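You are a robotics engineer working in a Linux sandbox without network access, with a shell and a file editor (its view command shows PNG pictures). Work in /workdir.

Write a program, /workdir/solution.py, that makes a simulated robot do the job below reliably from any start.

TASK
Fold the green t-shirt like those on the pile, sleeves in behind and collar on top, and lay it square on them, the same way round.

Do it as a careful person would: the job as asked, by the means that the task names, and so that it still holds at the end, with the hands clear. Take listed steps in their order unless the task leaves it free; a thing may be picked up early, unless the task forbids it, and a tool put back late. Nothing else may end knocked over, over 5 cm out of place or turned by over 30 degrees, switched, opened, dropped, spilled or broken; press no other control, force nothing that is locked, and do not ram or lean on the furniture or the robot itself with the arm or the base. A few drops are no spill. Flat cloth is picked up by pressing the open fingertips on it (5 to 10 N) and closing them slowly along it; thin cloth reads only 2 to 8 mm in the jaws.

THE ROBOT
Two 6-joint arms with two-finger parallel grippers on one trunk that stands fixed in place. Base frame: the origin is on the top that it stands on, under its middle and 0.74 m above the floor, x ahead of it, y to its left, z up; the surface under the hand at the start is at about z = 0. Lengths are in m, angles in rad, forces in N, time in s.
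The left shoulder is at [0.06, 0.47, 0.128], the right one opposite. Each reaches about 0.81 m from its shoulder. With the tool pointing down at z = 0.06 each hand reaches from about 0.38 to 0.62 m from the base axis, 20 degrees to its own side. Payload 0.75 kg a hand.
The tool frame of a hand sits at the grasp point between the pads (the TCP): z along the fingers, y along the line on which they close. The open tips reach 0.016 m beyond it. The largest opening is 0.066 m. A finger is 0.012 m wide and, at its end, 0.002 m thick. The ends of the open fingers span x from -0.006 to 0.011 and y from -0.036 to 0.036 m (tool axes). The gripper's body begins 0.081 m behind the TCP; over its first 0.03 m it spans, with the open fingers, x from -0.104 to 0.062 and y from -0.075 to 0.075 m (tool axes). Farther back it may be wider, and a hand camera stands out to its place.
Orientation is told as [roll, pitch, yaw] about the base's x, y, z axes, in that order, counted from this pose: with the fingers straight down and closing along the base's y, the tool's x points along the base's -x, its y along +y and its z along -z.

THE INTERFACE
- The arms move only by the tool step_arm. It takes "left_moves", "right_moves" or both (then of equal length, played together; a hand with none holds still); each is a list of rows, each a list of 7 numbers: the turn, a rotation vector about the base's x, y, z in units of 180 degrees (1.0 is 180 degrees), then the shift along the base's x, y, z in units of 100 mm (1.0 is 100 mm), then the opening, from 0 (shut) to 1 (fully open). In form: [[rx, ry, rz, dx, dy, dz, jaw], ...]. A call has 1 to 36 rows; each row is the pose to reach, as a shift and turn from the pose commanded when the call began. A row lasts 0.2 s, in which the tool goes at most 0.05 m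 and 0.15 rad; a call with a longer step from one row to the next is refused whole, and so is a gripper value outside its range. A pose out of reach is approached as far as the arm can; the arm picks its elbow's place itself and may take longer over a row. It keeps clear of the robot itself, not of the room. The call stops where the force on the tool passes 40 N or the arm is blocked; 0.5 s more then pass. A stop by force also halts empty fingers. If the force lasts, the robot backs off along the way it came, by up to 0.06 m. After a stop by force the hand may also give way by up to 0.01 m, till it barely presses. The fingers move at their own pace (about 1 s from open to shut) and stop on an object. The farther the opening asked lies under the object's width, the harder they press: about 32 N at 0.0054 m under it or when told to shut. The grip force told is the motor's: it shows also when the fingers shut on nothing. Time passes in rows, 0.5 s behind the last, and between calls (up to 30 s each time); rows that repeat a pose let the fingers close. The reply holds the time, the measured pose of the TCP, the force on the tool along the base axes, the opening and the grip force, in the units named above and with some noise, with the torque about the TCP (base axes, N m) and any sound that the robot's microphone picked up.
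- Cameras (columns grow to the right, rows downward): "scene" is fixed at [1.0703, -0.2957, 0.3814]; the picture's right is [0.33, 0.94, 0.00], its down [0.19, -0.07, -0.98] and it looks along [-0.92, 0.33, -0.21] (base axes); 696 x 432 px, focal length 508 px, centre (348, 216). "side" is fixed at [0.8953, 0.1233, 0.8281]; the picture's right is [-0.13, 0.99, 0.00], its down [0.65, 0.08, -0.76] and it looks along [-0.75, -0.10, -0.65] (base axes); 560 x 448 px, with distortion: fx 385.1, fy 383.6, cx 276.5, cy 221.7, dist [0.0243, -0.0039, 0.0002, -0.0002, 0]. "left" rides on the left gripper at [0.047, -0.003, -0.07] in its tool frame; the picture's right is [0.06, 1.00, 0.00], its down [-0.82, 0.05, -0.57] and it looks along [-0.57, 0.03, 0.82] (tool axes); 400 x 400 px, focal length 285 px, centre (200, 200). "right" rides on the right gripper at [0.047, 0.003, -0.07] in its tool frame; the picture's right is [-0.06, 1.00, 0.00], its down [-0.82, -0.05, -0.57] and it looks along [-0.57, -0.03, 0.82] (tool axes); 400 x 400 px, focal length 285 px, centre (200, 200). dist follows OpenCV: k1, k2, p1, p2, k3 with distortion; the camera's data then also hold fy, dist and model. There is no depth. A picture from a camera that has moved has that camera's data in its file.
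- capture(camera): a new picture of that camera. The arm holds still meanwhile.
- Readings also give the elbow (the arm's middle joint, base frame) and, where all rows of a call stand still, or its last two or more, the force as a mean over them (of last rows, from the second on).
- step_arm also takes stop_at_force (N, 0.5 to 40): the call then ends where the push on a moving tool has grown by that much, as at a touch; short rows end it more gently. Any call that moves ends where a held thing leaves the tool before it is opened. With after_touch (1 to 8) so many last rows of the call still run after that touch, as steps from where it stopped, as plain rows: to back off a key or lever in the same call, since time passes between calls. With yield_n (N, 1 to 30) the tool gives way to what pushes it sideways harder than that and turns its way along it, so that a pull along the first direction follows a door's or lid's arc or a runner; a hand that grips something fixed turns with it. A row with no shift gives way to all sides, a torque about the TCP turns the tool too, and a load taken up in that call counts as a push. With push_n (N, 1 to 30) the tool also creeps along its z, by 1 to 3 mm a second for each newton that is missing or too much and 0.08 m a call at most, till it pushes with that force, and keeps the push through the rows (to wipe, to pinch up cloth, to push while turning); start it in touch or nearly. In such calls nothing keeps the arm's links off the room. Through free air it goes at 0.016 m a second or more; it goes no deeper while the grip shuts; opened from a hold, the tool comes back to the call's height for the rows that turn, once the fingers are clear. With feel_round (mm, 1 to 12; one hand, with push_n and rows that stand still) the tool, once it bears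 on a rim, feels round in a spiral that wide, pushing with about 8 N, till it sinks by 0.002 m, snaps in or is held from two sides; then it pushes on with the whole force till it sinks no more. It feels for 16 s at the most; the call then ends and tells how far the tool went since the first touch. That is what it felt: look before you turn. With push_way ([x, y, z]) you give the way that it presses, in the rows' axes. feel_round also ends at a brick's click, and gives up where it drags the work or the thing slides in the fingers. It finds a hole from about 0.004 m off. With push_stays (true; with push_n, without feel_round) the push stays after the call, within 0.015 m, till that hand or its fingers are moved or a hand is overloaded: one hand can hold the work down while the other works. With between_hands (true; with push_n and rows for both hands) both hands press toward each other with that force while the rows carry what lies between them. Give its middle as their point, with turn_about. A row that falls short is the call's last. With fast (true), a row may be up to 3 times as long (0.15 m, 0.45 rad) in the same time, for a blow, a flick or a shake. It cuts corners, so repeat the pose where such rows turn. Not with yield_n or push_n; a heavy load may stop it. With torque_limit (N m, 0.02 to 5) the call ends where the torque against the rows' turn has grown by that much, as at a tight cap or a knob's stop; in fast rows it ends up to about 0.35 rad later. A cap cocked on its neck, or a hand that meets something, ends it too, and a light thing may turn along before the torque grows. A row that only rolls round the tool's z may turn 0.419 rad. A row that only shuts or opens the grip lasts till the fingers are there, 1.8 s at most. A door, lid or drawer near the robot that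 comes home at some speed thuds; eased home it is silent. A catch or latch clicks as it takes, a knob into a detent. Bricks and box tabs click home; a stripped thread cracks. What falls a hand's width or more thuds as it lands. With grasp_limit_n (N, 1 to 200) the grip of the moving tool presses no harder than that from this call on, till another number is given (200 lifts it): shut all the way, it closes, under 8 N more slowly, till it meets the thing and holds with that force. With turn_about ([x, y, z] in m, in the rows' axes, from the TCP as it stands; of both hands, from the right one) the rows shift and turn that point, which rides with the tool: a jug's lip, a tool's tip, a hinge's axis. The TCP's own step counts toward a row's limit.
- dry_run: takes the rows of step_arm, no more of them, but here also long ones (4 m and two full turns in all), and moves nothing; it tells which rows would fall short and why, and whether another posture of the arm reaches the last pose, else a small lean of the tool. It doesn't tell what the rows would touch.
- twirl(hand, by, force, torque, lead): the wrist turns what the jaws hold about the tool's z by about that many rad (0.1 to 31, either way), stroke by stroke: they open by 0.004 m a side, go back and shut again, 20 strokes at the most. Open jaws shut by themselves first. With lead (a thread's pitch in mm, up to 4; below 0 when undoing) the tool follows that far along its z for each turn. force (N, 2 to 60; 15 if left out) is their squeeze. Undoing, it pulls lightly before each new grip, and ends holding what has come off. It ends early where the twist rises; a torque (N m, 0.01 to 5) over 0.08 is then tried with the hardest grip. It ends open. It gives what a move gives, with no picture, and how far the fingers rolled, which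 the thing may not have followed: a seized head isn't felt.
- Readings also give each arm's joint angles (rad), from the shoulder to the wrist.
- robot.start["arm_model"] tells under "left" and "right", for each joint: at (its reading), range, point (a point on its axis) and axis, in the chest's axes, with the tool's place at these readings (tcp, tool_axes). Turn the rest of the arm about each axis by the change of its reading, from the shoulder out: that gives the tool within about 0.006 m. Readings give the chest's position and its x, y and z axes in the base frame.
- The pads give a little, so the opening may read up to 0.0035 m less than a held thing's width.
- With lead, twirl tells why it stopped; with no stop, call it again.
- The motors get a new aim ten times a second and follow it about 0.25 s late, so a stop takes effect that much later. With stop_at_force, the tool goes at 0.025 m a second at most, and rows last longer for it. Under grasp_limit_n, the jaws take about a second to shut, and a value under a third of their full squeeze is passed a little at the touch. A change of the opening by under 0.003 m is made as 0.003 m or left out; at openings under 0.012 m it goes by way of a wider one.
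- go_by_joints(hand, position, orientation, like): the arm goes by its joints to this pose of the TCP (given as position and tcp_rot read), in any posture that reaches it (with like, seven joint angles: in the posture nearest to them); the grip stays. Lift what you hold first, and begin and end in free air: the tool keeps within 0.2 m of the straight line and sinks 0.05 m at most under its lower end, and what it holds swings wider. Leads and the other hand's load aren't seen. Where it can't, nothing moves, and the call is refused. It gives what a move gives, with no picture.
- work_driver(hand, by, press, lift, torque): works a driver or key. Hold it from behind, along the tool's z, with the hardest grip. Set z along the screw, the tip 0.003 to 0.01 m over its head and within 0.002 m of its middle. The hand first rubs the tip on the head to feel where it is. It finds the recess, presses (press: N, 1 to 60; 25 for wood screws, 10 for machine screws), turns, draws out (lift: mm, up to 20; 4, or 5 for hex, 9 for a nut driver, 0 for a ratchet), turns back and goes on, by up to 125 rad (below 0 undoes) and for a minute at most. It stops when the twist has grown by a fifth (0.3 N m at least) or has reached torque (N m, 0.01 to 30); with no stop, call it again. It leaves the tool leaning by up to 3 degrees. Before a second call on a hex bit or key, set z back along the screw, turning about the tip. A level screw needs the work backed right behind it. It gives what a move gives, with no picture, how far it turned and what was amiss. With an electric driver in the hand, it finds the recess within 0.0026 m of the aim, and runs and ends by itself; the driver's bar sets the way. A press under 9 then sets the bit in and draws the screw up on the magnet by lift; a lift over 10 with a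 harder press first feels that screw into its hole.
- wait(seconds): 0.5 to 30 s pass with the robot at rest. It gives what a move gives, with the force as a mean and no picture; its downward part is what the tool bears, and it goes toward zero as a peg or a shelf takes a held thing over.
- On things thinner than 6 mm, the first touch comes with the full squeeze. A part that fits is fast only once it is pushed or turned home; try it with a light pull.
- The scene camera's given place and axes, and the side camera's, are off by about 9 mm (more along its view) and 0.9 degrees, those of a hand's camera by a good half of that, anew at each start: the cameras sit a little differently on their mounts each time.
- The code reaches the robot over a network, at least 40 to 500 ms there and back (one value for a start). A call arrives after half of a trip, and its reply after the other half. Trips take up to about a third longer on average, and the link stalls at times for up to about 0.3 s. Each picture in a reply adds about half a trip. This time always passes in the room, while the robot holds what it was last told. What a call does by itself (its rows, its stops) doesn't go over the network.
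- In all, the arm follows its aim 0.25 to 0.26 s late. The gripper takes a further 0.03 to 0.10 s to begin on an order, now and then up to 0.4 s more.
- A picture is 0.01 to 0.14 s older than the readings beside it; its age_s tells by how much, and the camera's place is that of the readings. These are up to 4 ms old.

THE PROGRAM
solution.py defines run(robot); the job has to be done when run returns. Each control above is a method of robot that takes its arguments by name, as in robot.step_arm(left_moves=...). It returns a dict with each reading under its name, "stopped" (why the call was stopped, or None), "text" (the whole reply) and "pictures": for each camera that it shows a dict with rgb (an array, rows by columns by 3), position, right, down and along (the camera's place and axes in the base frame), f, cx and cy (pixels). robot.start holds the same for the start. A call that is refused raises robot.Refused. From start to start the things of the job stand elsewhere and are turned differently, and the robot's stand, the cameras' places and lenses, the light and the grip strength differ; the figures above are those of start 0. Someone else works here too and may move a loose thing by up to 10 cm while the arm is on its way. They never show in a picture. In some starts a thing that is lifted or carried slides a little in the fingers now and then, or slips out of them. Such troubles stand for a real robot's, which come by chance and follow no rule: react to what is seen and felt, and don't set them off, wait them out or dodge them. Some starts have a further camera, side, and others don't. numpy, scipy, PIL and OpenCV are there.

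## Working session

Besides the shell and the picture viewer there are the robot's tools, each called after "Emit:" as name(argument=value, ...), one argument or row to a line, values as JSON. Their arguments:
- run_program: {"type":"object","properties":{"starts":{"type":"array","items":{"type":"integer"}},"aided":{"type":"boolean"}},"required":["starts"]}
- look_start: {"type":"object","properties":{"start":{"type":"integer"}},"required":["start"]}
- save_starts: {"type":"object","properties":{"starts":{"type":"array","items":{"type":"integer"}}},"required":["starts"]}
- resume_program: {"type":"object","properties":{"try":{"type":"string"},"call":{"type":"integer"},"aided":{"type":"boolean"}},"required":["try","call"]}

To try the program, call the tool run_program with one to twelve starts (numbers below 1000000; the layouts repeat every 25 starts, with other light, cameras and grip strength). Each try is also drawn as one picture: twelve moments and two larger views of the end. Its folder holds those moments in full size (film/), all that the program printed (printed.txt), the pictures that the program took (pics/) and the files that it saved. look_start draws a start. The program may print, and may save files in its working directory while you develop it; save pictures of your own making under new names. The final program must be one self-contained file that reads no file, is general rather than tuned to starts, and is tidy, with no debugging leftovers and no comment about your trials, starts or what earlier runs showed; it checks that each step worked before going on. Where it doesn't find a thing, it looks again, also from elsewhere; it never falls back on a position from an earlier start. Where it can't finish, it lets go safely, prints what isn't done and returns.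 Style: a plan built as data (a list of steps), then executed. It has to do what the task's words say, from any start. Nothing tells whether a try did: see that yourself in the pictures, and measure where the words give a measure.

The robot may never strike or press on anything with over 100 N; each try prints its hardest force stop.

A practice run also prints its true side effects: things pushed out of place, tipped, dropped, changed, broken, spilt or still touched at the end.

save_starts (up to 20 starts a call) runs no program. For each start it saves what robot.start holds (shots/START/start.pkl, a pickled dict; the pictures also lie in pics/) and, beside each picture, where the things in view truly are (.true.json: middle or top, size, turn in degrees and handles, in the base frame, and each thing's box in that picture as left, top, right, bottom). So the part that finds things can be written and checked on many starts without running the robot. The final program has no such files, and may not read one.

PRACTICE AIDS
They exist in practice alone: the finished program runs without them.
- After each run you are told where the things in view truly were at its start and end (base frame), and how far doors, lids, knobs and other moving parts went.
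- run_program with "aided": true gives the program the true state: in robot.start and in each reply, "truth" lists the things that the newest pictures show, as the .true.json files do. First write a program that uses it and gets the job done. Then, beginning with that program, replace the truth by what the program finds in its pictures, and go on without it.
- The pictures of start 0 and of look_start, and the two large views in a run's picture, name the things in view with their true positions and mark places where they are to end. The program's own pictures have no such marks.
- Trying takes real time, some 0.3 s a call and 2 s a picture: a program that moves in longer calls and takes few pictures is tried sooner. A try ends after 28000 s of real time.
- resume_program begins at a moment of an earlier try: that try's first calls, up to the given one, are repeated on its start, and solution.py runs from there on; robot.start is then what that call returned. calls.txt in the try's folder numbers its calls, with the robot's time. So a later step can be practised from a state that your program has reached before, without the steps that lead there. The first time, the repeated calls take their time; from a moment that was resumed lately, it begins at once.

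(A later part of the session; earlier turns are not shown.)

View /workdir/tmp/a.jpg

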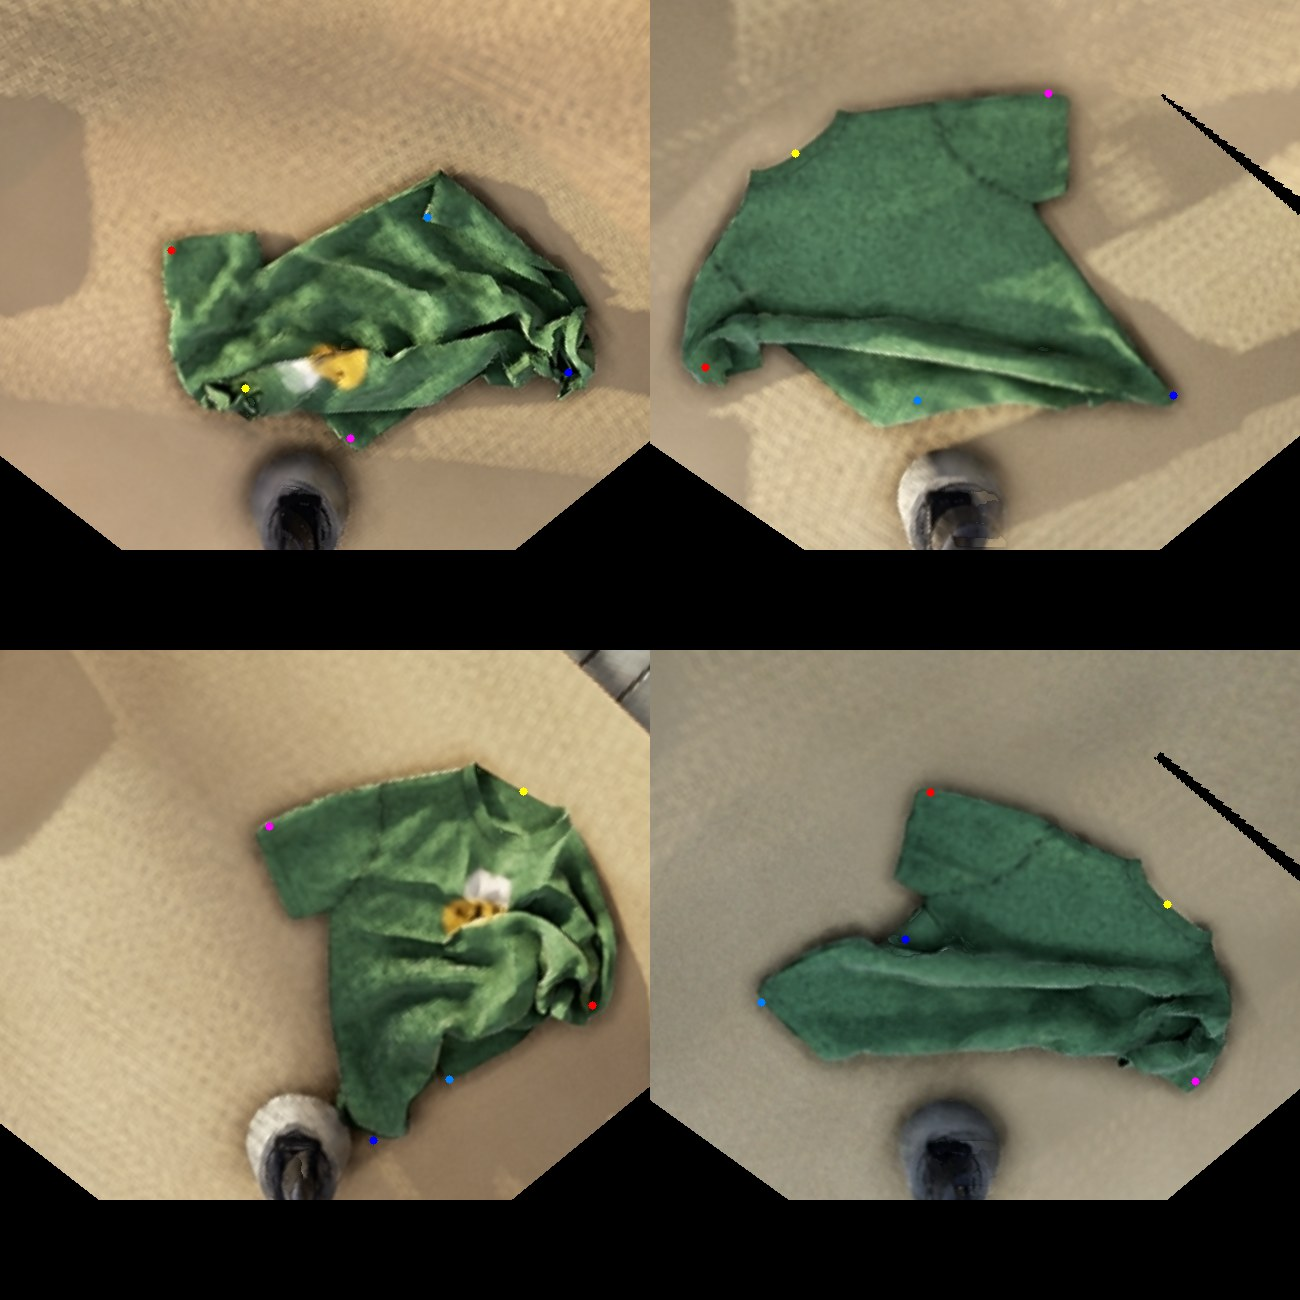

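```bash
cd /workdir && ls && ls src dev runs && cat src/a_kin.py src/b_cam.py
```

```text
dev
mont.py
pics
runs
shots
solution.py
src
start0
tmp
dev:
base.py
cal1.py
cal2.py
cal3.py
e1.py
e2.py
e3.py
e4.py
harness.py
kin.py
lib.py
mont.py
sheet.py
t1.py
t2.py
t3.py
t4.py
t5.py
t6.py

runs:
003_start0
004_start0
004_start2
004_start5
004_start7
005_start0
005_start1
005_start11
005_start13
005_start15
005_start2
005_start22
005_start24
005_start4
005_start6
005_start7
005_start9
006_start0
006_start1
006_start11
006_start13
006_start2
006_start4
006_start7
006_start9

src:
a_kin.py
b_cam.py
c_rig.py
d_setup.py
e_see.py
f_hands.py
import itertools
import math

import cv2
import numpy as np
from scipy import ndimage
from scipy.optimize import least_squares
from scipy.spatial.transform import Rotation

# ---------------------------------------------------------------- kinematics

HANDS = ("left", "right")
SIDE = {"left": 1.0, "right": -1.0}
SHOULDER = {h: np.array([0.06, 0.47 * SIDE[h], 0.128]) for h in HANDS}
JOINT_SIGNS = {"left": np.array([-1, 1, 1, -1, 1, -1]), "right": np.ones(6)}
UPPER_ARM, ELBOW_SET, FOREARM, WRIST_TO_TCP = 0.3059, 0.1974, 0.3, 0.2
JOINT_LOW = np.array([-3.0, -1.75, 0.2, -2.9, 0.25, -2.97])
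JOINT_HIGH = np.array([3.0, 1.19, 2.9, 2.9, 2.15, 2.97])
FINGERS_DOWN = np.diag([-1.0, 1.0, -1.0])
CAMERA_IN_TOOL, CAMERA_TILT = np.array([0.047, 0.0, -0.07]), 0.609
TIP, MAX_GAP = 0.016, 0.066


class Trouble(Exception):
    """A step did not work out."""


def turn(vector):
    return Rotation.from_rotvec(vector).as_matrix()


def turn_of(matrix):
    return Rotation.from_matrix(matrix).as_rotvec()


def rot_y(a):
    c, s = math.cos(a), math.sin(a)
    return np.array([[c, 0, s], [0, 1, 0], [-s, 0, c]])


def rot_z(a):
    c, s = math.cos(a), math.sin(a)
    return np.array([[c, -s, 0], [s, c, 0], [0, 0, 1]])


def wrap(a):
    return (a + math.pi) % (2 * math.pi) - math.pi


def norm(v):
    return float(np.linalg.norm(v))


def unit(v):
    return np.asarray(v, float) / max(norm(v), 1e-9)


def heading(v):
    return math.atan2(v[1], v[0])


def towards(a):
    return np.array([math.cos(a), math.sin(a)])


def left_of(v):
    return np.array([-v[1], v[0]])


def at(xy, z):
    return np.array([xy[0], xy[1], z])


def forward(hand, q):
    """Tool position and axes at these joint angles."""
    waist = rot_z(q[0])
    forearm = waist @ rot_y(q[1] + q[2])
    axes = forearm @ rot_z(q[3]) @ rot_y(q[4]) @ rot_z(q[5])
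    elbow = SHOULDER[hand] + UPPER_ARM * (waist @ rot_y(q[1] + ELBOW_SET))[:, 2]
    return elbow + FOREARM * forearm[:, 2] + WRIST_TO_TCP * axes[:, 2], axes


def inverse(hand, position, axes):
    """Joint angles for a tool pose; the arm is taken as stretched where the pose is too far."""
    w = position - WRIST_TO_TCP * axes[:, 2] - SHOULDER[hand]
    d = np.clip(norm(w), 0.05, UPPER_ARM + FOREARM - 1e-6)
    lean = math.atan2(norm(w[:2]), w[2])
    upper = lean - math.acos((UPPER_ARM ** 2 + d * d - FOREARM ** 2) / (2 * UPPER_ARM * d))
    fore = lean + math.acos((FOREARM ** 2 + d * d - UPPER_ARM ** 2) / (2 * FOREARM * d))
    m = (rot_z(heading(w)) @ rot_y(fore)).T @ axes
    return np.array([heading(w), upper - ELBOW_SET, fore - upper + ELBOW_SET, math.atan2(m[1, 2], m[0, 2]),
                     math.acos(np.clip(m[2, 2], -1, 1)), math.atan2(m[2, 1], -m[2, 0])])


def within_limits(q):
    return bool(np.all(q > JOINT_LOW) and np.all(q < JOINT_HIGH)) and q[2] > 0.5


def outward(hand, position):
    return heading(position[:2] - SHOULDER[hand][:2])


# A pose is one vector: the TCP's place, the lean of the fingers (the way that they point off
# the plumb line, in rad), the yaw (at 0 the jaws close along y) and the opening in m.
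Z, LEAN, YAW, GAP = 2, slice(3, 5), 5, 6


def axes_of(pose):
    return turn([pose[4], -pose[3], 0.0]) @ rot_z(pose[YAW]) @ FINGERS_DOWN


def pose_of(hand, position, axes, gap):
    lean = unit(axes[:2, 2]) * math.acos(np.clip(-axes[2, 2], -1, 1))
    yaw = heading((turn([-lean[1], lean[0], 0.0]) @ axes @ FINGERS_DOWN)[:, 0])
    out = outward(hand, position)
    return np.r_[position, lean, out + wrap(yaw - out), gap]


def changed(pose, xy=None, z=None, gap=None):
    pose = pose.copy()
    for index, value in ((slice(0, 2), xy), (Z, z), (GAP, gap)):
        if value is not None:
            pose[index] = value
    return pose


def reachable(hand, pose):
    return within_limits(inverse(hand, pose[:3], axes_of(pose)))


def leaning(hand, position, yaw, gap, least=0.0):
    """The pose there whose fingers lean away from the shoulder no more than need be; None out of reach."""
    out = towards(outward(hand, position))
    for lean in np.arange(least, 1.5, 0.02):
        pose = np.r_[position, lean * out, yaw, gap]
        if within_limits(np.r_[inverse(hand, pose[:3], axes_of(pose))[:5], 0.0]):
            return pose
    return None


def looking(hand, camera, target, roll):
    """A pose that aims the hand's camera from there at the target, with the wrist near that roll; or None."""
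    along = unit(at(target, 0.0) - camera)
    s, c = math.sin(CAMERA_TILT), math.cos(CAMERA_TILT)
    options = []
    for angle in np.radians(np.arange(0, 360, 6)):
        down = at(towards(angle), 0.0)
        down = unit(down - along * (along @ down))
        z, x = c * along - s * down, -s * along - c * down
        axes = np.column_stack([x, np.cross(z, x), z])
        position = camera - axes @ CAMERA_IN_TOOL
        q = inverse(hand, position, axes)
        pose = pose_of(hand, position, axes, MAX_GAP)
        if within_limits(q) and abs(q[3]) < 1.4 and (pose[YAW] - outward(hand, position)) * q[5] < 1.0:
            options.append((abs(q[5] - roll), pose))
    return min(options, key=lambda option: option[0])[1] if options else None


# ------------------------------------------------- hand cameras, calibration

# How far an arm may be off: six joint zeros, then the camera mount's turn and shift.
ERROR_SCALE = np.array([0.02, 0.008, 0.008, 0.06, 0.025, 0.05, 0.008, 0.008, 0.008, 0.004, 0.004, 0.004])
# What the open fingers hide in a hand camera's picture, as shares of its size.
FINGER_OUTLINES = ([(0, 0.4), (0.27, 0.325), (0.3, 0.42), (0.13, 1), (0, 1)],
                   [(1, 0.4), (0.7, 0.32), (0.68, 0.42), (0.87, 1), (1, 1)])


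class View:
    """A hand camera's picture and where it was taken from."""

    def __init__(self, hand, picture, joints):
        self.hand, self.joints, self.rgb = hand, joints, np.asarray(picture["rgb"])
        self.focal, self.centre = picture["f"], np.array([picture["cx"], picture["cy"]]) - 0.5
        tool, tool_axes = forward(hand, joints)
        self.mount = tool_axes.T @ (np.asarray(picture["position"]) - tool)
        self.mount_axes = tool_axes.T @ np.column_stack([picture[k] for k in ("right", "down", "along")])
        self.clear = np.full(self.rgb.shape[:2], 255, np.uint8)
        for outline in FINGER_OUTLINES:
            cv2.fillPoly(self.clear, [np.int32(np.array(outline) * self.clear.shape[::-1])], 0)
        self.correct(np.zeros(12))

    def correct(self, error):
        tool, tool_axes = forward(self.hand, self.joints + error[:6])
        self.position = tool + tool_axes @ (self.mount + error[9:])
        self.axes = tool_axes @ turn(error[6:9]) @ self.mount_axes
        return self

    def project(self, points):
        local = (points - self.position) @ self.axes
        depth = local[..., 2:]
        return np.where(depth > 0.02, self.centre + self.focal * local[..., :2] / np.maximum(depth, 0.02), -99.0)

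    def rays(self, pixels):
        """Directions of these pixels in the camera's own axes."""
        d = np.column_stack([(pixels - self.centre) / self.focal, np.ones(len(pixels))])
        return d / np.linalg.norm(d, axis=1, keepdims=True)


class Grid:
    """A raster on a level plane, seen from above: x grows to the right, y with the row."""

    def __init__(self, low, high, cell):
        self.low, self.cell = np.array(low, float), cell
        self.xy = np.stack(np.meshgrid(np.arange(low[0], high[0], cell), np.arange(low[1], high[1], cell)), -1)
        self.shape = self.xy.shape[:2]

    def points(self, z):
        return np.dstack([self.xy, np.full(self.shape, z)])

    def metres(self, pixels):
        return self.low + np.asarray(pixels, float) * self.cell

    def pixels(self, xy):
        return (np.asarray(xy) - self.low) / self.cell

    def warp(self, view, z):
        """The picture laid on the plane at height z, and where it shows anything of it."""
        uv = view.project(self.points(z)).astype(np.float32)
        return (cv2.remap(view.rgb, uv, None, cv2.INTER_LINEAR, borderMode=cv2.BORDER_REPLICATE),
                cv2.remap(view.clear, uv, None, cv2.INTER_NEAREST) > 0)


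def landmarks(view, grid, z=0.03):
    """Upright SIFT features of the picture as seen from above: places, rays and descriptors."""
    rgb, seen = grid.warp(view, z)
    seen &= np.linalg.norm(grid.points(z) - view.position, axis=-1) < 0.85
    grey = np.uint8(255 * (cv2.cvtColor(rgb, cv2.COLOR_RGB2GRAY) / 255) ** 0.7)
    grey = cv2.GaussianBlur(grey, (0, 0), 1.0)
    sift = cv2.SIFT_create(nfeatures=900, contrastThreshold=0.018)
    found = sift.detect(grey, cv2.erode(np.uint8(seen), np.ones((9, 9), np.uint8)))
    found = list({(round(k.pt[0]), round(k.pt[1])): k for k in found if k.size > 3.5}.values())
    if len(found) < 6:
        return None
    for k in found:
        k.angle = 0
    found, described = sift.compute(grey, found)
    xy = grid.metres([k.pt for k in found])
    rays = view.rays(view.project(np.column_stack([xy, np.full(len(xy), z)])))
    return xy, rays, np.sqrt(described / (described.sum(1, keepdims=True) + 1e-6))


def pair_up(first, second):
    """Rays to the features that two pictures share."""
    (xy1, rays1, words1), (xy2, rays2, words2) = first, second
    cost = np.sqrt(np.maximum(0, 2 - 2 * words1 @ words2.T))
    cost[np.linalg.norm(xy1[:, None] - xy2[None], axis=-1) > 0.17] = 2
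    best, own = cost.argmin(1), np.arange(len(xy1))
    two = np.partition(cost, 1, axis=1)
    good = (two[:, 0] < 0.75 * two[:, 1]) & (two[:, 0] < 0.42) & (cost.argmin(0)[best] == own)
    a, b = own[good], best[good]
    if len(a) >= 6:
        affine, agree = cv2.estimateAffine2D(xy1[a] * 1000, xy2[b] * 1000, ransacReprojThreshold=9)
        if affine is not None and agree.sum() >= 6:
            return np.hstack([rays1[a], rays2[b]])[agree[:, 0] > 0]
    return np.zeros((0, 6))


def calibrate(views):
    """Each arm's errors, from making the rays to shared features meet; also how many rays do meet per arm."""
    grid = Grid((-0.15, -0.72), (0.8, 0.72), 0.0014)
    marks = [landmarks(view, grid) for view in views]
    pairs = [(i, j, *rays) for i, j in itertools.combinations(range(len(views)), 2)
             if marks[i] and marks[j] for rays in pair_up(marks[i], marks[j])]
    if len(pairs) < 30:
        return {hand: np.zeros(12) for hand in HANDS}, 0
    pairs = np.array(pairs)
    first, second = pairs[:, 0].astype(int), pairs[:, 1].astype(int)

    def errors(x):
        return dict(zip(HANDS, x.reshape(2, 12) * ERROR_SCALE))

    def misses(x):
        error = errors(x)
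        axes = np.array([view.correct(error[view.hand]).axes for view in views])
        places = np.array([view.position for view in views])
        a = np.einsum("nij,nj->ni", axes[first], pairs[:, 2:5])
        b = np.einsum("nij,nj->ni", axes[second], pairs[:, 5:8])
        base = places[second] - places[first]
        scale = np.sqrt((np.cross(base, a) ** 2).sum(1) + (np.cross(base, b) ** 2).sum(1)) + 1e-6
        return (base * np.cross(a, b)).sum(1) / scale * views[0].focal

    def softened(x, pixels):
        miss = misses(x)
        return np.r_[np.sign(miss) * pixels * np.sqrt(np.log1p((miss / pixels) ** 2)), 2.0 * x]

    x = np.zeros(24)
    for pixels in (8.0, 3.0, 1.0):
        x = least_squares(softened, x, args=(pixels,), diff_step=None, ftol=1e-4, max_nfev=30).x
    met = np.abs(misses(x)) < 1.5
    hands = np.array([view.hand for view in views])
    return errors(x), min(int((met & ((hands[first] == h) | (hands[second] == h))).sum()) for h in HANDS)
```

```bash
cd /workdir && cat src/c_rig.py src/d_setup.py src/e_see.py src/f_hands.py dev/harness.py dev/e4.py dev/lib.py dev/sheet.py dev/mont.py
```

```text
# -------------------------------------------------------------------- motion

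class Rig:
    """Both arms, driven in true (calibrated) poses."""

    def __init__(self, robot):
        self.robot, self.reading = robot, robot.start
        self.error = {hand: np.zeros(12) for hand in HANDS}
        self.aim = {}
        for hand in HANDS:
            gap = self.gap(hand)
            self.aim[hand] = pose_of(hand, *self.read(hand), gap if gap > 0.015 else 0.0)

    def read(self, hand):
        """The tool's place and axes as the motors tell them."""
        return (np.array(self.reading[hand + "_position"], float),
                Rotation.from_euler("xyz", self.reading[hand + "_tcp_rot"]).as_matrix() @ FINGERS_DOWN)

    def joints(self, hand):
        return np.delete(np.array(self.reading[hand + "_joint angles"], float), 2) * JOINT_SIGNS[hand]

    def gap(self, hand):
        return self.reading[hand + "_finger_gap"]

    def shifted(self, hand, position, axes, sign):
        """A read pose turned into the true one (sign 1), or the other way (sign -1)."""
        q = inverse(hand, position, axes)
        (p0, r0), (p1, r1) = forward(hand, q), forward(hand, q + sign * self.error[hand][:6])
        return position + p1 - p0, r1 @ r0.T @ axes

    def order(self, hand, pose):
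        return self.shifted(hand, pose[:3], axes_of(pose), -1)

    def where(self, hand):
        """The pose that the hand has truly got to."""
        return pose_of(hand, *self.shifted(hand, *self.read(hand), 1), self.aim[hand][GAP])

    def set_error(self, error):
        orders = {hand: self.order(hand, self.aim[hand]) for hand in HANDS}
        self.error = error
        for hand in HANDS:
            self.aim[hand] = pose_of(hand, *self.shifted(hand, *orders[hand], 1), self.aim[hand][GAP])

    def play(self, rows, **options):
        """Run through these poses, one to a row; returns why the robot stopped, if it did."""
        for first in range(0, len(next(iter(rows.values()))), 36):
            moves = {}
            for hand, poses in rows.items():
                origin, origin_axes = self.order(hand, self.aim[hand])
                moves[hand + "_moves"] = []
                for pose in poses[first:first + 36]:
                    position, axes = self.order(hand, pose)
                    row = np.r_[turn_of(axes @ origin_axes.T) / math.pi, (position - origin) * 10,
                                np.clip(pose[GAP] / MAX_GAP, 0, 1)]
                    moves[hand + "_moves"].append(row.tolist())
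            self.reading = self.robot.step_arm(**moves, **options)
            for hand, poses in rows.items():
                self.aim[hand] = poses[first:first + 36][-1].copy()
                if self.reading["stopped"] or "push_n" in options:
                    self.aim[hand] = self.where(hand)
            if self.reading["stopped"]:
                break
        return self.reading["stopped"]

    def rows(self, tracks, pace, begin=None):
        """Cut the legs between poses into rows of at most `pace` metres, in step for both hands."""
        paces = np.broadcast_to(pace, len(next(iter(tracks.values()))))
        now = dict(begin or self.aim)
        rows = {hand: [] for hand in tracks}
        for leg, step in enumerate(paces):
            spans = [tracks[hand][leg] - now[hand] for hand in tracks]
            count = max(1, math.ceil(max(max(norm(s[:3]), (norm(s[LEAN]) + abs(s[YAW])) / 3) for s in spans)
                                     / step - 1e-6))
            for hand, span in zip(tracks, spans):
                rows[hand] += [now[hand] + span * (k + 1) / count for k in range(count)]
                now[hand] = tracks[hand][leg]
        return rows

    def move(self, tracks, pace=0.045, **options):
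        """Go through each hand's poses in straight legs; pace is one length of row, or one for each leg."""
        if np.max(pace) > 0.046:
            options["fast"] = True
        return self.play(self.rows(tracks, pace), **options)

    def look(self, hand):
        picture = self.robot.capture(camera=hand)["pictures"][hand]
        return View(hand, picture, self.joints(hand)).correct(self.error[hand])


# Calibration views for the left hand (the right one mirrors them): camera, aim on the table, wrist roll.
INNER_VIEWS = [((0.30, 0.14, 0.55), (0.30, -0.05), -2.8), ((0.42, 0.15, 0.40), (0.28, 0.05), -1.9),
               ((0.22, 0.12, 0.42), (0.22, 0.0), -1.0), ((0.24, 0.16, 0.36), (0.38, 0.0), 0.0),
               ((0.36, 0.20, 0.45), (0.36, 0.12), 1.0), ((0.28, 0.10, 0.38), (0.15, 0.02), 1.9),
               ((0.42, 0.18, 0.52), (0.36, 0.05), 2.8)]
OUTER_VIEWS = [((0.36, 0.42, 0.52), (0.36, 0.36), -2.6), ((0.45, 0.40, 0.38), (0.40, 0.45), -1.5),
               ((0.30, 0.48, 0.36), (0.42, 0.38), -0.5), ((0.30, 0.36, 0.36), (0.42, 0.42), 0.5),
               ((0.42, 0.50, 0.40), (0.34, 0.30), 1.5), ((0.40, 0.36, 0.50), (0.42, 0.42), 2.4),
               ((0.30, 0.40, 0.55), (0.25, 0.15), 2.8)]


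def view_pose(hand, camera, target, roll):
    s = SIDE[hand]
    return looking(hand, np.array(camera) * [1, s, 1], np.array(target) * [1, s], roll * s)


def home(hand, gap=MAX_GAP):
    return np.array([0.33, 0.44 * SIDE[hand], 0.28, 0.0, 0.0, 0.0, gap])


def tour(rig):
    rig.move({hand: [home(hand)] for hand in HANDS}, 0.09)
    stops = list(zip(INNER_VIEWS, OUTER_VIEWS[::-1]))
    stops += [(outer, inner) for inner, outer in stops[::-1]]
    views = []
    for stop in stops:
        poses = {hand: view_pose(hand, *spot) for hand, spot in zip(HANDS, stop)}
        rig.move({hand: [poses[hand]] * 3 for hand in HANDS}, 0.09)
        views += [rig.look(hand) for hand in HANDS]
    return views


# ---------------------------------------------------------- seeing the cloth

TABLE_GRID = Grid((-0.05, -0.6), (0.8, 0.6), 0.002)


def tones(rgb):
    """Logarithms of red over green and blue over green, and of the brightness."""
    logs = np.log(cv2.GaussianBlur(rgb.astype(np.float32), (0, 0), 0.8) + 4)
    return logs[..., 0] - logs[..., 1], logs[..., 2] - logs[..., 1], logs[..., 1]


def sort_colours(rgb):
    """Masks of green cloth, of yellow print and of the robot's black in a hand camera's picture."""
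    red, blue, light = tones(rgb)
    warm = (red > 0.0) & (red < 0.45) & (blue < -0.08) & (blue > -0.7) & (light > 4.2)
    table = [np.median(t[warm]) if warm.sum() > 2000 else usual
             for t, usual in ((red, 0.15), (blue, -0.32), (light, 5.1))]
    red, blue, light = red - table[0], blue - table[1], light - table[2]
    green = (red < -0.27) & (blue - red * -0.55 < 0.08) & (light > -2.6)
    yellow = (blue < -0.45) & (red > -0.15) & (red < 0.36) & (light > -1.2)
    black = ~green & ~yellow & (light < -1.05)
    return green, yellow, black


def largest(mask):
    labels, count = ndimage.label(mask)
    return labels == 1 + np.argmax(np.bincount(labels.ravel())[1:]) if count else mask


def disc(radius):
    return cv2.getStructuringElement(cv2.MORPH_ELLIPSE, (2 * radius + 1, 2 * radius + 1))


class Footprint:
    """The shirt as it lies on the table, put together from several pictures."""

    def __init__(self, views, z=0.006, grid=TABLE_GRID):
        self.grid, self.views = grid, views
        cloth, bare, green, yellow = (np.zeros(grid.shape) for _ in range(4))
        for view in views:
            uv = view.project(grid.points(z)).astype(np.float32)
            g, y, b, seen = (cv2.remap(np.float32(m), uv, None, cv2.INTER_LINEAR) > 0.5
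                             for m in (*sort_colours(view.rgb), view.clear > 0))
            green += g & seen
            yellow += y & seen
            cloth += (g | y) & seen
            bare += seen & ~g & ~y & ~b
        mask = cv2.morphologyEx(np.uint8(cloth > bare), cv2.MORPH_CLOSE, disc(2))
        labels, count = ndimage.label(cv2.morphologyEx(mask, cv2.MORPH_OPEN, disc(1)))
        greens = np.bincount(labels.ravel(), (green > 0).ravel(), count + 1)[1:]
        self.mask = ndimage.binary_fill_holes(labels == 1 + greens.argmax()) if count else labels > 0
        self.print = self.mask & (yellow > green)
        self.area = self.mask.sum() * grid.cell ** 2
        if self.area > 0:
            self.centre = grid.xy[self.mask].mean(0)
            contour = max(cv2.findContours(np.uint8(self.mask), cv2.RETR_EXTERNAL, cv2.CHAIN_APPROX_NONE)[0], key=len)
            self.outline = grid.metres(contour[:, 0])

    def tip(self, score):
        """The best-scoring point of the outline, and the way from it into the cloth."""
        point = self.outline[np.argmax(score(self.outline))]
        near = self.mask & (np.linalg.norm(self.grid.xy - point, axis=-1) < 0.05)
        return point, unit(self.grid.xy[near].mean(0) - point)


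# ------------------------------------------------------------ handling cloth

SURVEY_VIEW = ((0.34, 0.18, 0.57), (0.35, 0.07), 2.9)


def other(hand):
    return HANDS[1 - HANDS.index(hand)]


def survey(rig, hands=HANDS):
    poses = {hand: view_pose(hand, *SURVEY_VIEW) for hand in hands}
    rig.move({hand: [changed(rig.aim[hand], z=max(rig.aim[hand][Z], 0.12)), poses[hand], poses[hand]]
              for hand in hands}, 0.12)
    return Footprint([rig.look(hand) for hand in hands])


def pinch_pose(hand, xy, closing, gap, z=0.0, yaw_near=None):
    """Fingertips on the level z about xy, closing as nearly that way as they can; with a cost for the compromise."""
    out = outward(hand, xy)
    wanted = heading(closing) + math.pi / 2
    near = out if yaw_near is None else yaw_near
    wanted += math.pi * round((near - wanted) / math.pi)
    options = []
    for swing in (0.0, 0.2, -0.2, 0.4, -0.4, 0.6, -0.6, 0.9, -0.9, 1.2, -1.2):
        along = towards(wanted + swing)
        along = along if along @ towards(out) > 0 else -along
        for lean in np.arange(0.0, 0.7, 0.05):
            pose = np.r_[xy - TIP * math.sin(lean) * along, z + TIP * math.cos(lean), lean * along, wanted + swing, gap]
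            if reachable(hand, pose) and reachable(hand, changed(pose, z=z + 0.07)):
                options.append((abs(swing) + 0.7 * lean, pose))
                break
    return min(options, key=lambda option: option[0]) if options else (math.inf, None)


def pinch(rig, poses, press=0.010):
    """Press the open fingertips on the cloth and close them slowly along it."""
    rig.move({h: [changed(p, z=p[Z] + 0.09), changed(p, z=p[Z] + 0.02), changed(p, z=p[Z] - press)]
              for h, p in poses.items()}, (0.12, 0.045, 0.012))
    rig.play({h: [changed(rig.aim[h], gap=g) for g in np.linspace(p[GAP], 0, 7)[1:]] for h, p in poses.items()})
    return all(rig.gap(hand) > 0.001 for hand in poses)


def held(hand, xy, z, yaw, least=0.0):
    """A pose for carrying, drawn in toward the shoulder as far as it is out of reach."""
    xy = np.array(xy, float)
    while (pose := leaning(hand, at(xy, z), yaw, 0.0, least)) is None:
        xy -= 0.01 * towards(outward(hand, xy))
    return pose

import time as _time, pickle as _pickle, builtins as _b
np.set_printoptions(precision=3,suppress=True,linewidth=220)
_LOG=open('log.txt','w'); _W0=_time.time(); REC=[]
def print(*a):
    _LOG.write(' '.join(str(x) for x in a)+'\n'); _LOG.flush()
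class Spy:
    def __init__(s,robot):
        s._r=robot; s.start=robot.start; s.Refused=robot.Refused; s.n=0; s.rig=None; s.truth=robot.start.get('truth')
    def __getattr__(s,name):
        def call(**k):
            res=getattr(s._r,name)(**k); s.n+=1
            if res.get('truth'): s.truth=res['truth']
            e={a:b for a,b in res.items() if a not in('text','pictures')}; e.update(call=name,n=s.n,args={a:b for a,b in k.items() if 'moves' not in a}); REC.append(e)
            if name!='capture':
                hs=[h for h in HANDS if h+'_moves' in k]
                print(f"  #{s.n} [{_time.time()-_W0:.0f}s t={res.get('t')}] {name} rows={len(k[hs[0]+'_moves']) if hs else ''} {e['args']} stop={res.get('stopped')}",*[f"| {h[0]} {res[h+'_position']} F{res[h+'_force']} gap {res[h+'_finger_gap']}" for h in hs])
                extra=[l for l in res.get('text','').split('\n') if l and not l.startswith(('t:','left','right','chest'))]
                if extra: print('      TEXT',extra)
            return res
        return call
    def shirt(s):
        t=[x for x in (s.truth or []) if 'green' in x['name']]
        return t[0] if t else None
VIEWS=[]
_look=Rig.look
def _spy_look(self,hand):
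    v=_look(self,hand); VIEWS.append(dict(n=self.robot.n,hand=hand,joints=v.joints,rgb=v.rgb,focal=v.focal,centre=v.centre,mount=v.mount,mount_axes=v.mount_axes,error=self.error[hand].copy(),truth=self.robot.truth)); return v
Rig.look=_spy_look
_play=Rig.play
def _spy_play(self,rows,**o):
    r=_play(self,rows,**o)
    REC[-1]['aim']={h:rows[h][-1] for h in rows}; REC[-1]['where']={h:self.where(h) for h in HANDS}
    print('       off(mm)',*[f"{h[0]} {((self.where(h)-rows[h][-1])[:3]*1000).round(0)} aim {rows[h][-1]}" for h in rows])
    return r
Rig.play=_spy_play
def dump(**k): _pickle.dump(dict(rec=REC,views=VIEWS,**k),open('log.pkl','wb'))
def tru(spy,rig):
    t=spy.shirt()
    if t: print('   TRUTH',t['own_corners'],t['neck'],t['lies_open'],t['top_z'])
def best_pinch(xy,closing,gap,hands=HANDS):
    o=[(*pinch_pose(h,xy,closing,gap),h) for h in hands]
    c,p,h=min(o,key=lambda a:a[0]+0.3*norm(xy-SHOULDER[a[2]][:2])); print('pinch',h,xy,c); return h,p
def hoist_drag(rig,h,end=(0.42,0.28,0.2)):
    s=SIDE[h]; a=rig.aim[h]; yaw=a[YAW]
    rig.move({h:[changed(a,z=0.12),held(h,(0.24,0.06*s),0.4,yaw),held(h,(0.22,0.02*s),0.64,yaw),held(h,(0.22,0.02*s),0.64,yaw),held(h,(0.24,0.0),0.58,yaw),held(h,(0.33,0.1*s),0.4,yaw),held(h,(end[0],end[1]*s),end[2],yaw)]},(0.04,0.07,0.07,0.04,0.04,0.045,0.045))
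def run(robot):
    spy=Spy(robot); rig=Rig(spy); err=None
    try:
        views=tour(rig)
        err,n=calibrate(views); print(n,err); rig.set_error(err)
        f=survey(rig); tru(spy,rig)
        p,d=f.tip(lambda o:np.linalg.norm(o-f.centre,axis=1)-3*np.maximum(0,0.17-o[:,0]))
        h,pose=best_pinch(p+0.02*d,d,0.05)
        rig.move({other(h):[home(other(h))]},0.12)
        print(pinch(rig,{h:pose})); hoist_drag(rig,h,(0.42,0.25,0.12)); rig.look(h); tru(spy,rig)
        drop=rig.aim[h][:2]
        rig.move({h:[changed(rig.aim[h],gap=MAX_GAP)]})
        f=survey(rig); tru(spy,rig)
        p,d=f.tip(lambda o:np.linalg.norm(o-drop,axis=1))
        h,pose=best_pinch(p+0.02*d,d,0.05); o=other(h)
        rig.move({o:[home(o)]},0.12)
        print(pinch(rig,{h:pose})); hoist_drag(rig,h,(0.42,0.3,0.25)); rig.look(h); tru(spy,rig)
        f=survey(rig,(o,)); tru(spy,rig); drop=rig.aim[h][:2]
        p,d=f.tip(lambda q:(q-drop)@unit(np.array([0.22,0])-drop))
        o,pose=best_pinch(p+0.02*d,d,0.05,(o,))
        print(pinch(rig,{o:pose}))
        yaw={k:math.pi/2+math.pi*round((rig.aim[k][YAW]+0.3*(outward(k,np.array([.3,0.25*SIDE[k]]))-rig.aim[k][YAW])-math.pi/2)/math.pi) for k in HANDS}
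        def both(x,w,z): return {k:held(k,(x,SIDE[k]*w/2),z,yaw[k],0.5) for k in HANDS}
        b=both(0.45,0.42,0.45)
        rig.move({h:[rig.aim[h],b[h]],o:[changed(rig.aim[o],z=0.15),b[o]]})
        for k in HANDS: rig.look(k)
        tru(spy,rig)
        b=both(0.45,0.72,0.45)
        rig.move({k:[b[k]] for k in HANDS},0.01,stop_at_force=7)
        w=norm(rig.where('left')[:3]-rig.where('right')[:3]); print('width',w)
        spy.capture(camera='scene'); tru(spy,rig)
        w-=0.01
        P=[both(0.58,w,0.42),both(0.58,w,0.36),both(0.25,w,0.08),both(0.18,w,0.03)]
        rig.move({k:[b[k] for b in P] for k in HANDS})
        rig.move({k:[changed(rig.aim[k],gap=MAX_GAP)] for k in HANDS})
        f=survey(rig); tru(spy,rig)
    finally: dump(error=err)
import pickle,glob,sys,json,re,os
for f in sorted(glob.glob('/workdir/src/[a-y]_*.py')): exec(open(f).read())
sys.path.insert(0,'/workdir/dev'); from mont import mont
np.set_printoptions(precision=3,suppress=True,linewidth=220)
def mkview(d,err=None):
    v=View.__new__(View); v.hand=d['hand']; v.joints=d['joints']; v.rgb=d['rgb']; v.focal=d['focal']; v.centre=d['centre']; v.mount=d['mount']; v.mount_axes=d['mount_axes']; v.truth=d['truth']; v.n=d['n']
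    v.clear=np.full(v.rgb.shape[:2],255,np.uint8)
    for o in FINGER_OUTLINES: cv2.fillPoly(v.clear,[np.int32(np.array(o)*v.clear.shape[::-1])],0)
    return v.correct(d['error'] if err is None else err[v.hand])
def load(r): return pickle.load(open(f'{r}/log.pkl','rb'))
def runs(n): return sorted(glob.glob(f'/workdir/runs/{n:03d}_*'),key=lambda r:int(re.findall(r'start(\d+)',r)[0]))
def stno(r): return int(re.findall(r'start(\d+)',r)[0])
PILES={0:(0.307,0.483,91),1:(0.307,0.483,91),2:(0.293,-0.383,-89),3:(0.307,0.483,91),4:(0.407,0.483,91),5:(0.407,0.483,91),6:(0.559,0.407,46),7:(0.343,-0.433,-89),9:(0.559,0.407,46),11:(0.407,0.483,91),13:(0.549,-0.417,-44),15:(0.549,-0.417,-44),22:(0.549,-0.417,-44),24:(0.559,0.407,46)}
def rect(x,y,a,w=0.189,l=0.229):
    return np.array([[-w,-l],[w,-l],[w,l],[-w,l]])/2@rot_z(math.radians(a))[:2,:2].T+[x,y]
def ortho(V,G=None,z=0.005,truth=True,flip=True):
    G=G or Grid((0.0,-0.42),(0.76,0.42),0.0015)
    acc=np.zeros(G.shape+(3,)); w=np.zeros(G.shape)
    for v in V:
        c,s=G.warp(v,z); d=cv2.distanceTransform(np.uint8(s),cv2.DIST_L2,3).clip(0,60)**4
        d=d*np.where(c.max(-1)<25,0.01,1)
        acc+=c*d[...,None]; w+=d
    im=(acc/np.maximum(w,1e-9)[...,None]).astype(np.uint8)[...,::-1].copy()
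    t=[x for x in (V[-1].truth or []) if 'green' in x['name']]
    if t and truth:
        for k,p in enumerate(t[0]['own_corners']+[t[0]['neck']]):
            cv2.circle(im,np.int32(G.pixels(p[:2])),4,[(255,0,0),(255,128,0),(0,0,255),(255,0,255),(0,255,255)][k],-1)
    return im,G
def show(im): return cv2.rotate(im[::-1],cv2.ROTATE_90_COUNTERCLOCKWISE).copy()  # x up, y left
exec(open('/workdir/dev/lib.py').read())
n=int(sys.argv[1]); skip=int(sys.argv[2]); size=int(sys.argv[3]); only=[int(a) for a in sys.argv[4:]]
rows=[]
for r in runs(n):
    if only and stno(r) not in only: continue
    fs=sorted(glob.glob(r+'/pics/*.png')); fs=[f for f in fs if not os.path.basename(f).startswith('000')][skip:]
    rows.append(fs)
m=max(len(r) for r in rows); blank=np.zeros((10,10,3),np.uint8)
mont([f for r in rows for f in r+[blank]*(m-len(r))],'/workdir/tmp/a.jpg',size,m)
import sys,glob,cv2,numpy as np,os
def mont(files,out,h=400,cols=4):
    ims=[]
    for f in files:
        im=cv2.imread(f) if isinstance(f,str) else f
        s=min(h/im.shape[0],h/im.shape[1]) ; im=cv2.resize(im,None,fx=s,fy=s,interpolation=cv2.INTER_AREA if s<1 else cv2.INTER_CUBIC)
        c=np.zeros((h,h,3),np.uint8); c[:im.shape[0],:im.shape[1]]=im[:h,:h]
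        if isinstance(f,str): cv2.putText(c,os.path.basename(f)[:-4],(3,14),0,0.5,(0,255,255),1)
        ims.append(c)
    cols=min(cols,len(ims))
    while len(ims)%cols: ims.append(ims[0]*0)
    cv2.imwrite(out,np.vstack([np.hstack(ims[i:i+cols]) for i in range(0,len(ims),cols)]),[cv2.IMWRITE_JPEG_QUALITY,88])
if __name__=='__main__':
    mont(sys.argv[4:],sys.argv[1],int(sys.argv[2]),int(sys.argv[3]))
```

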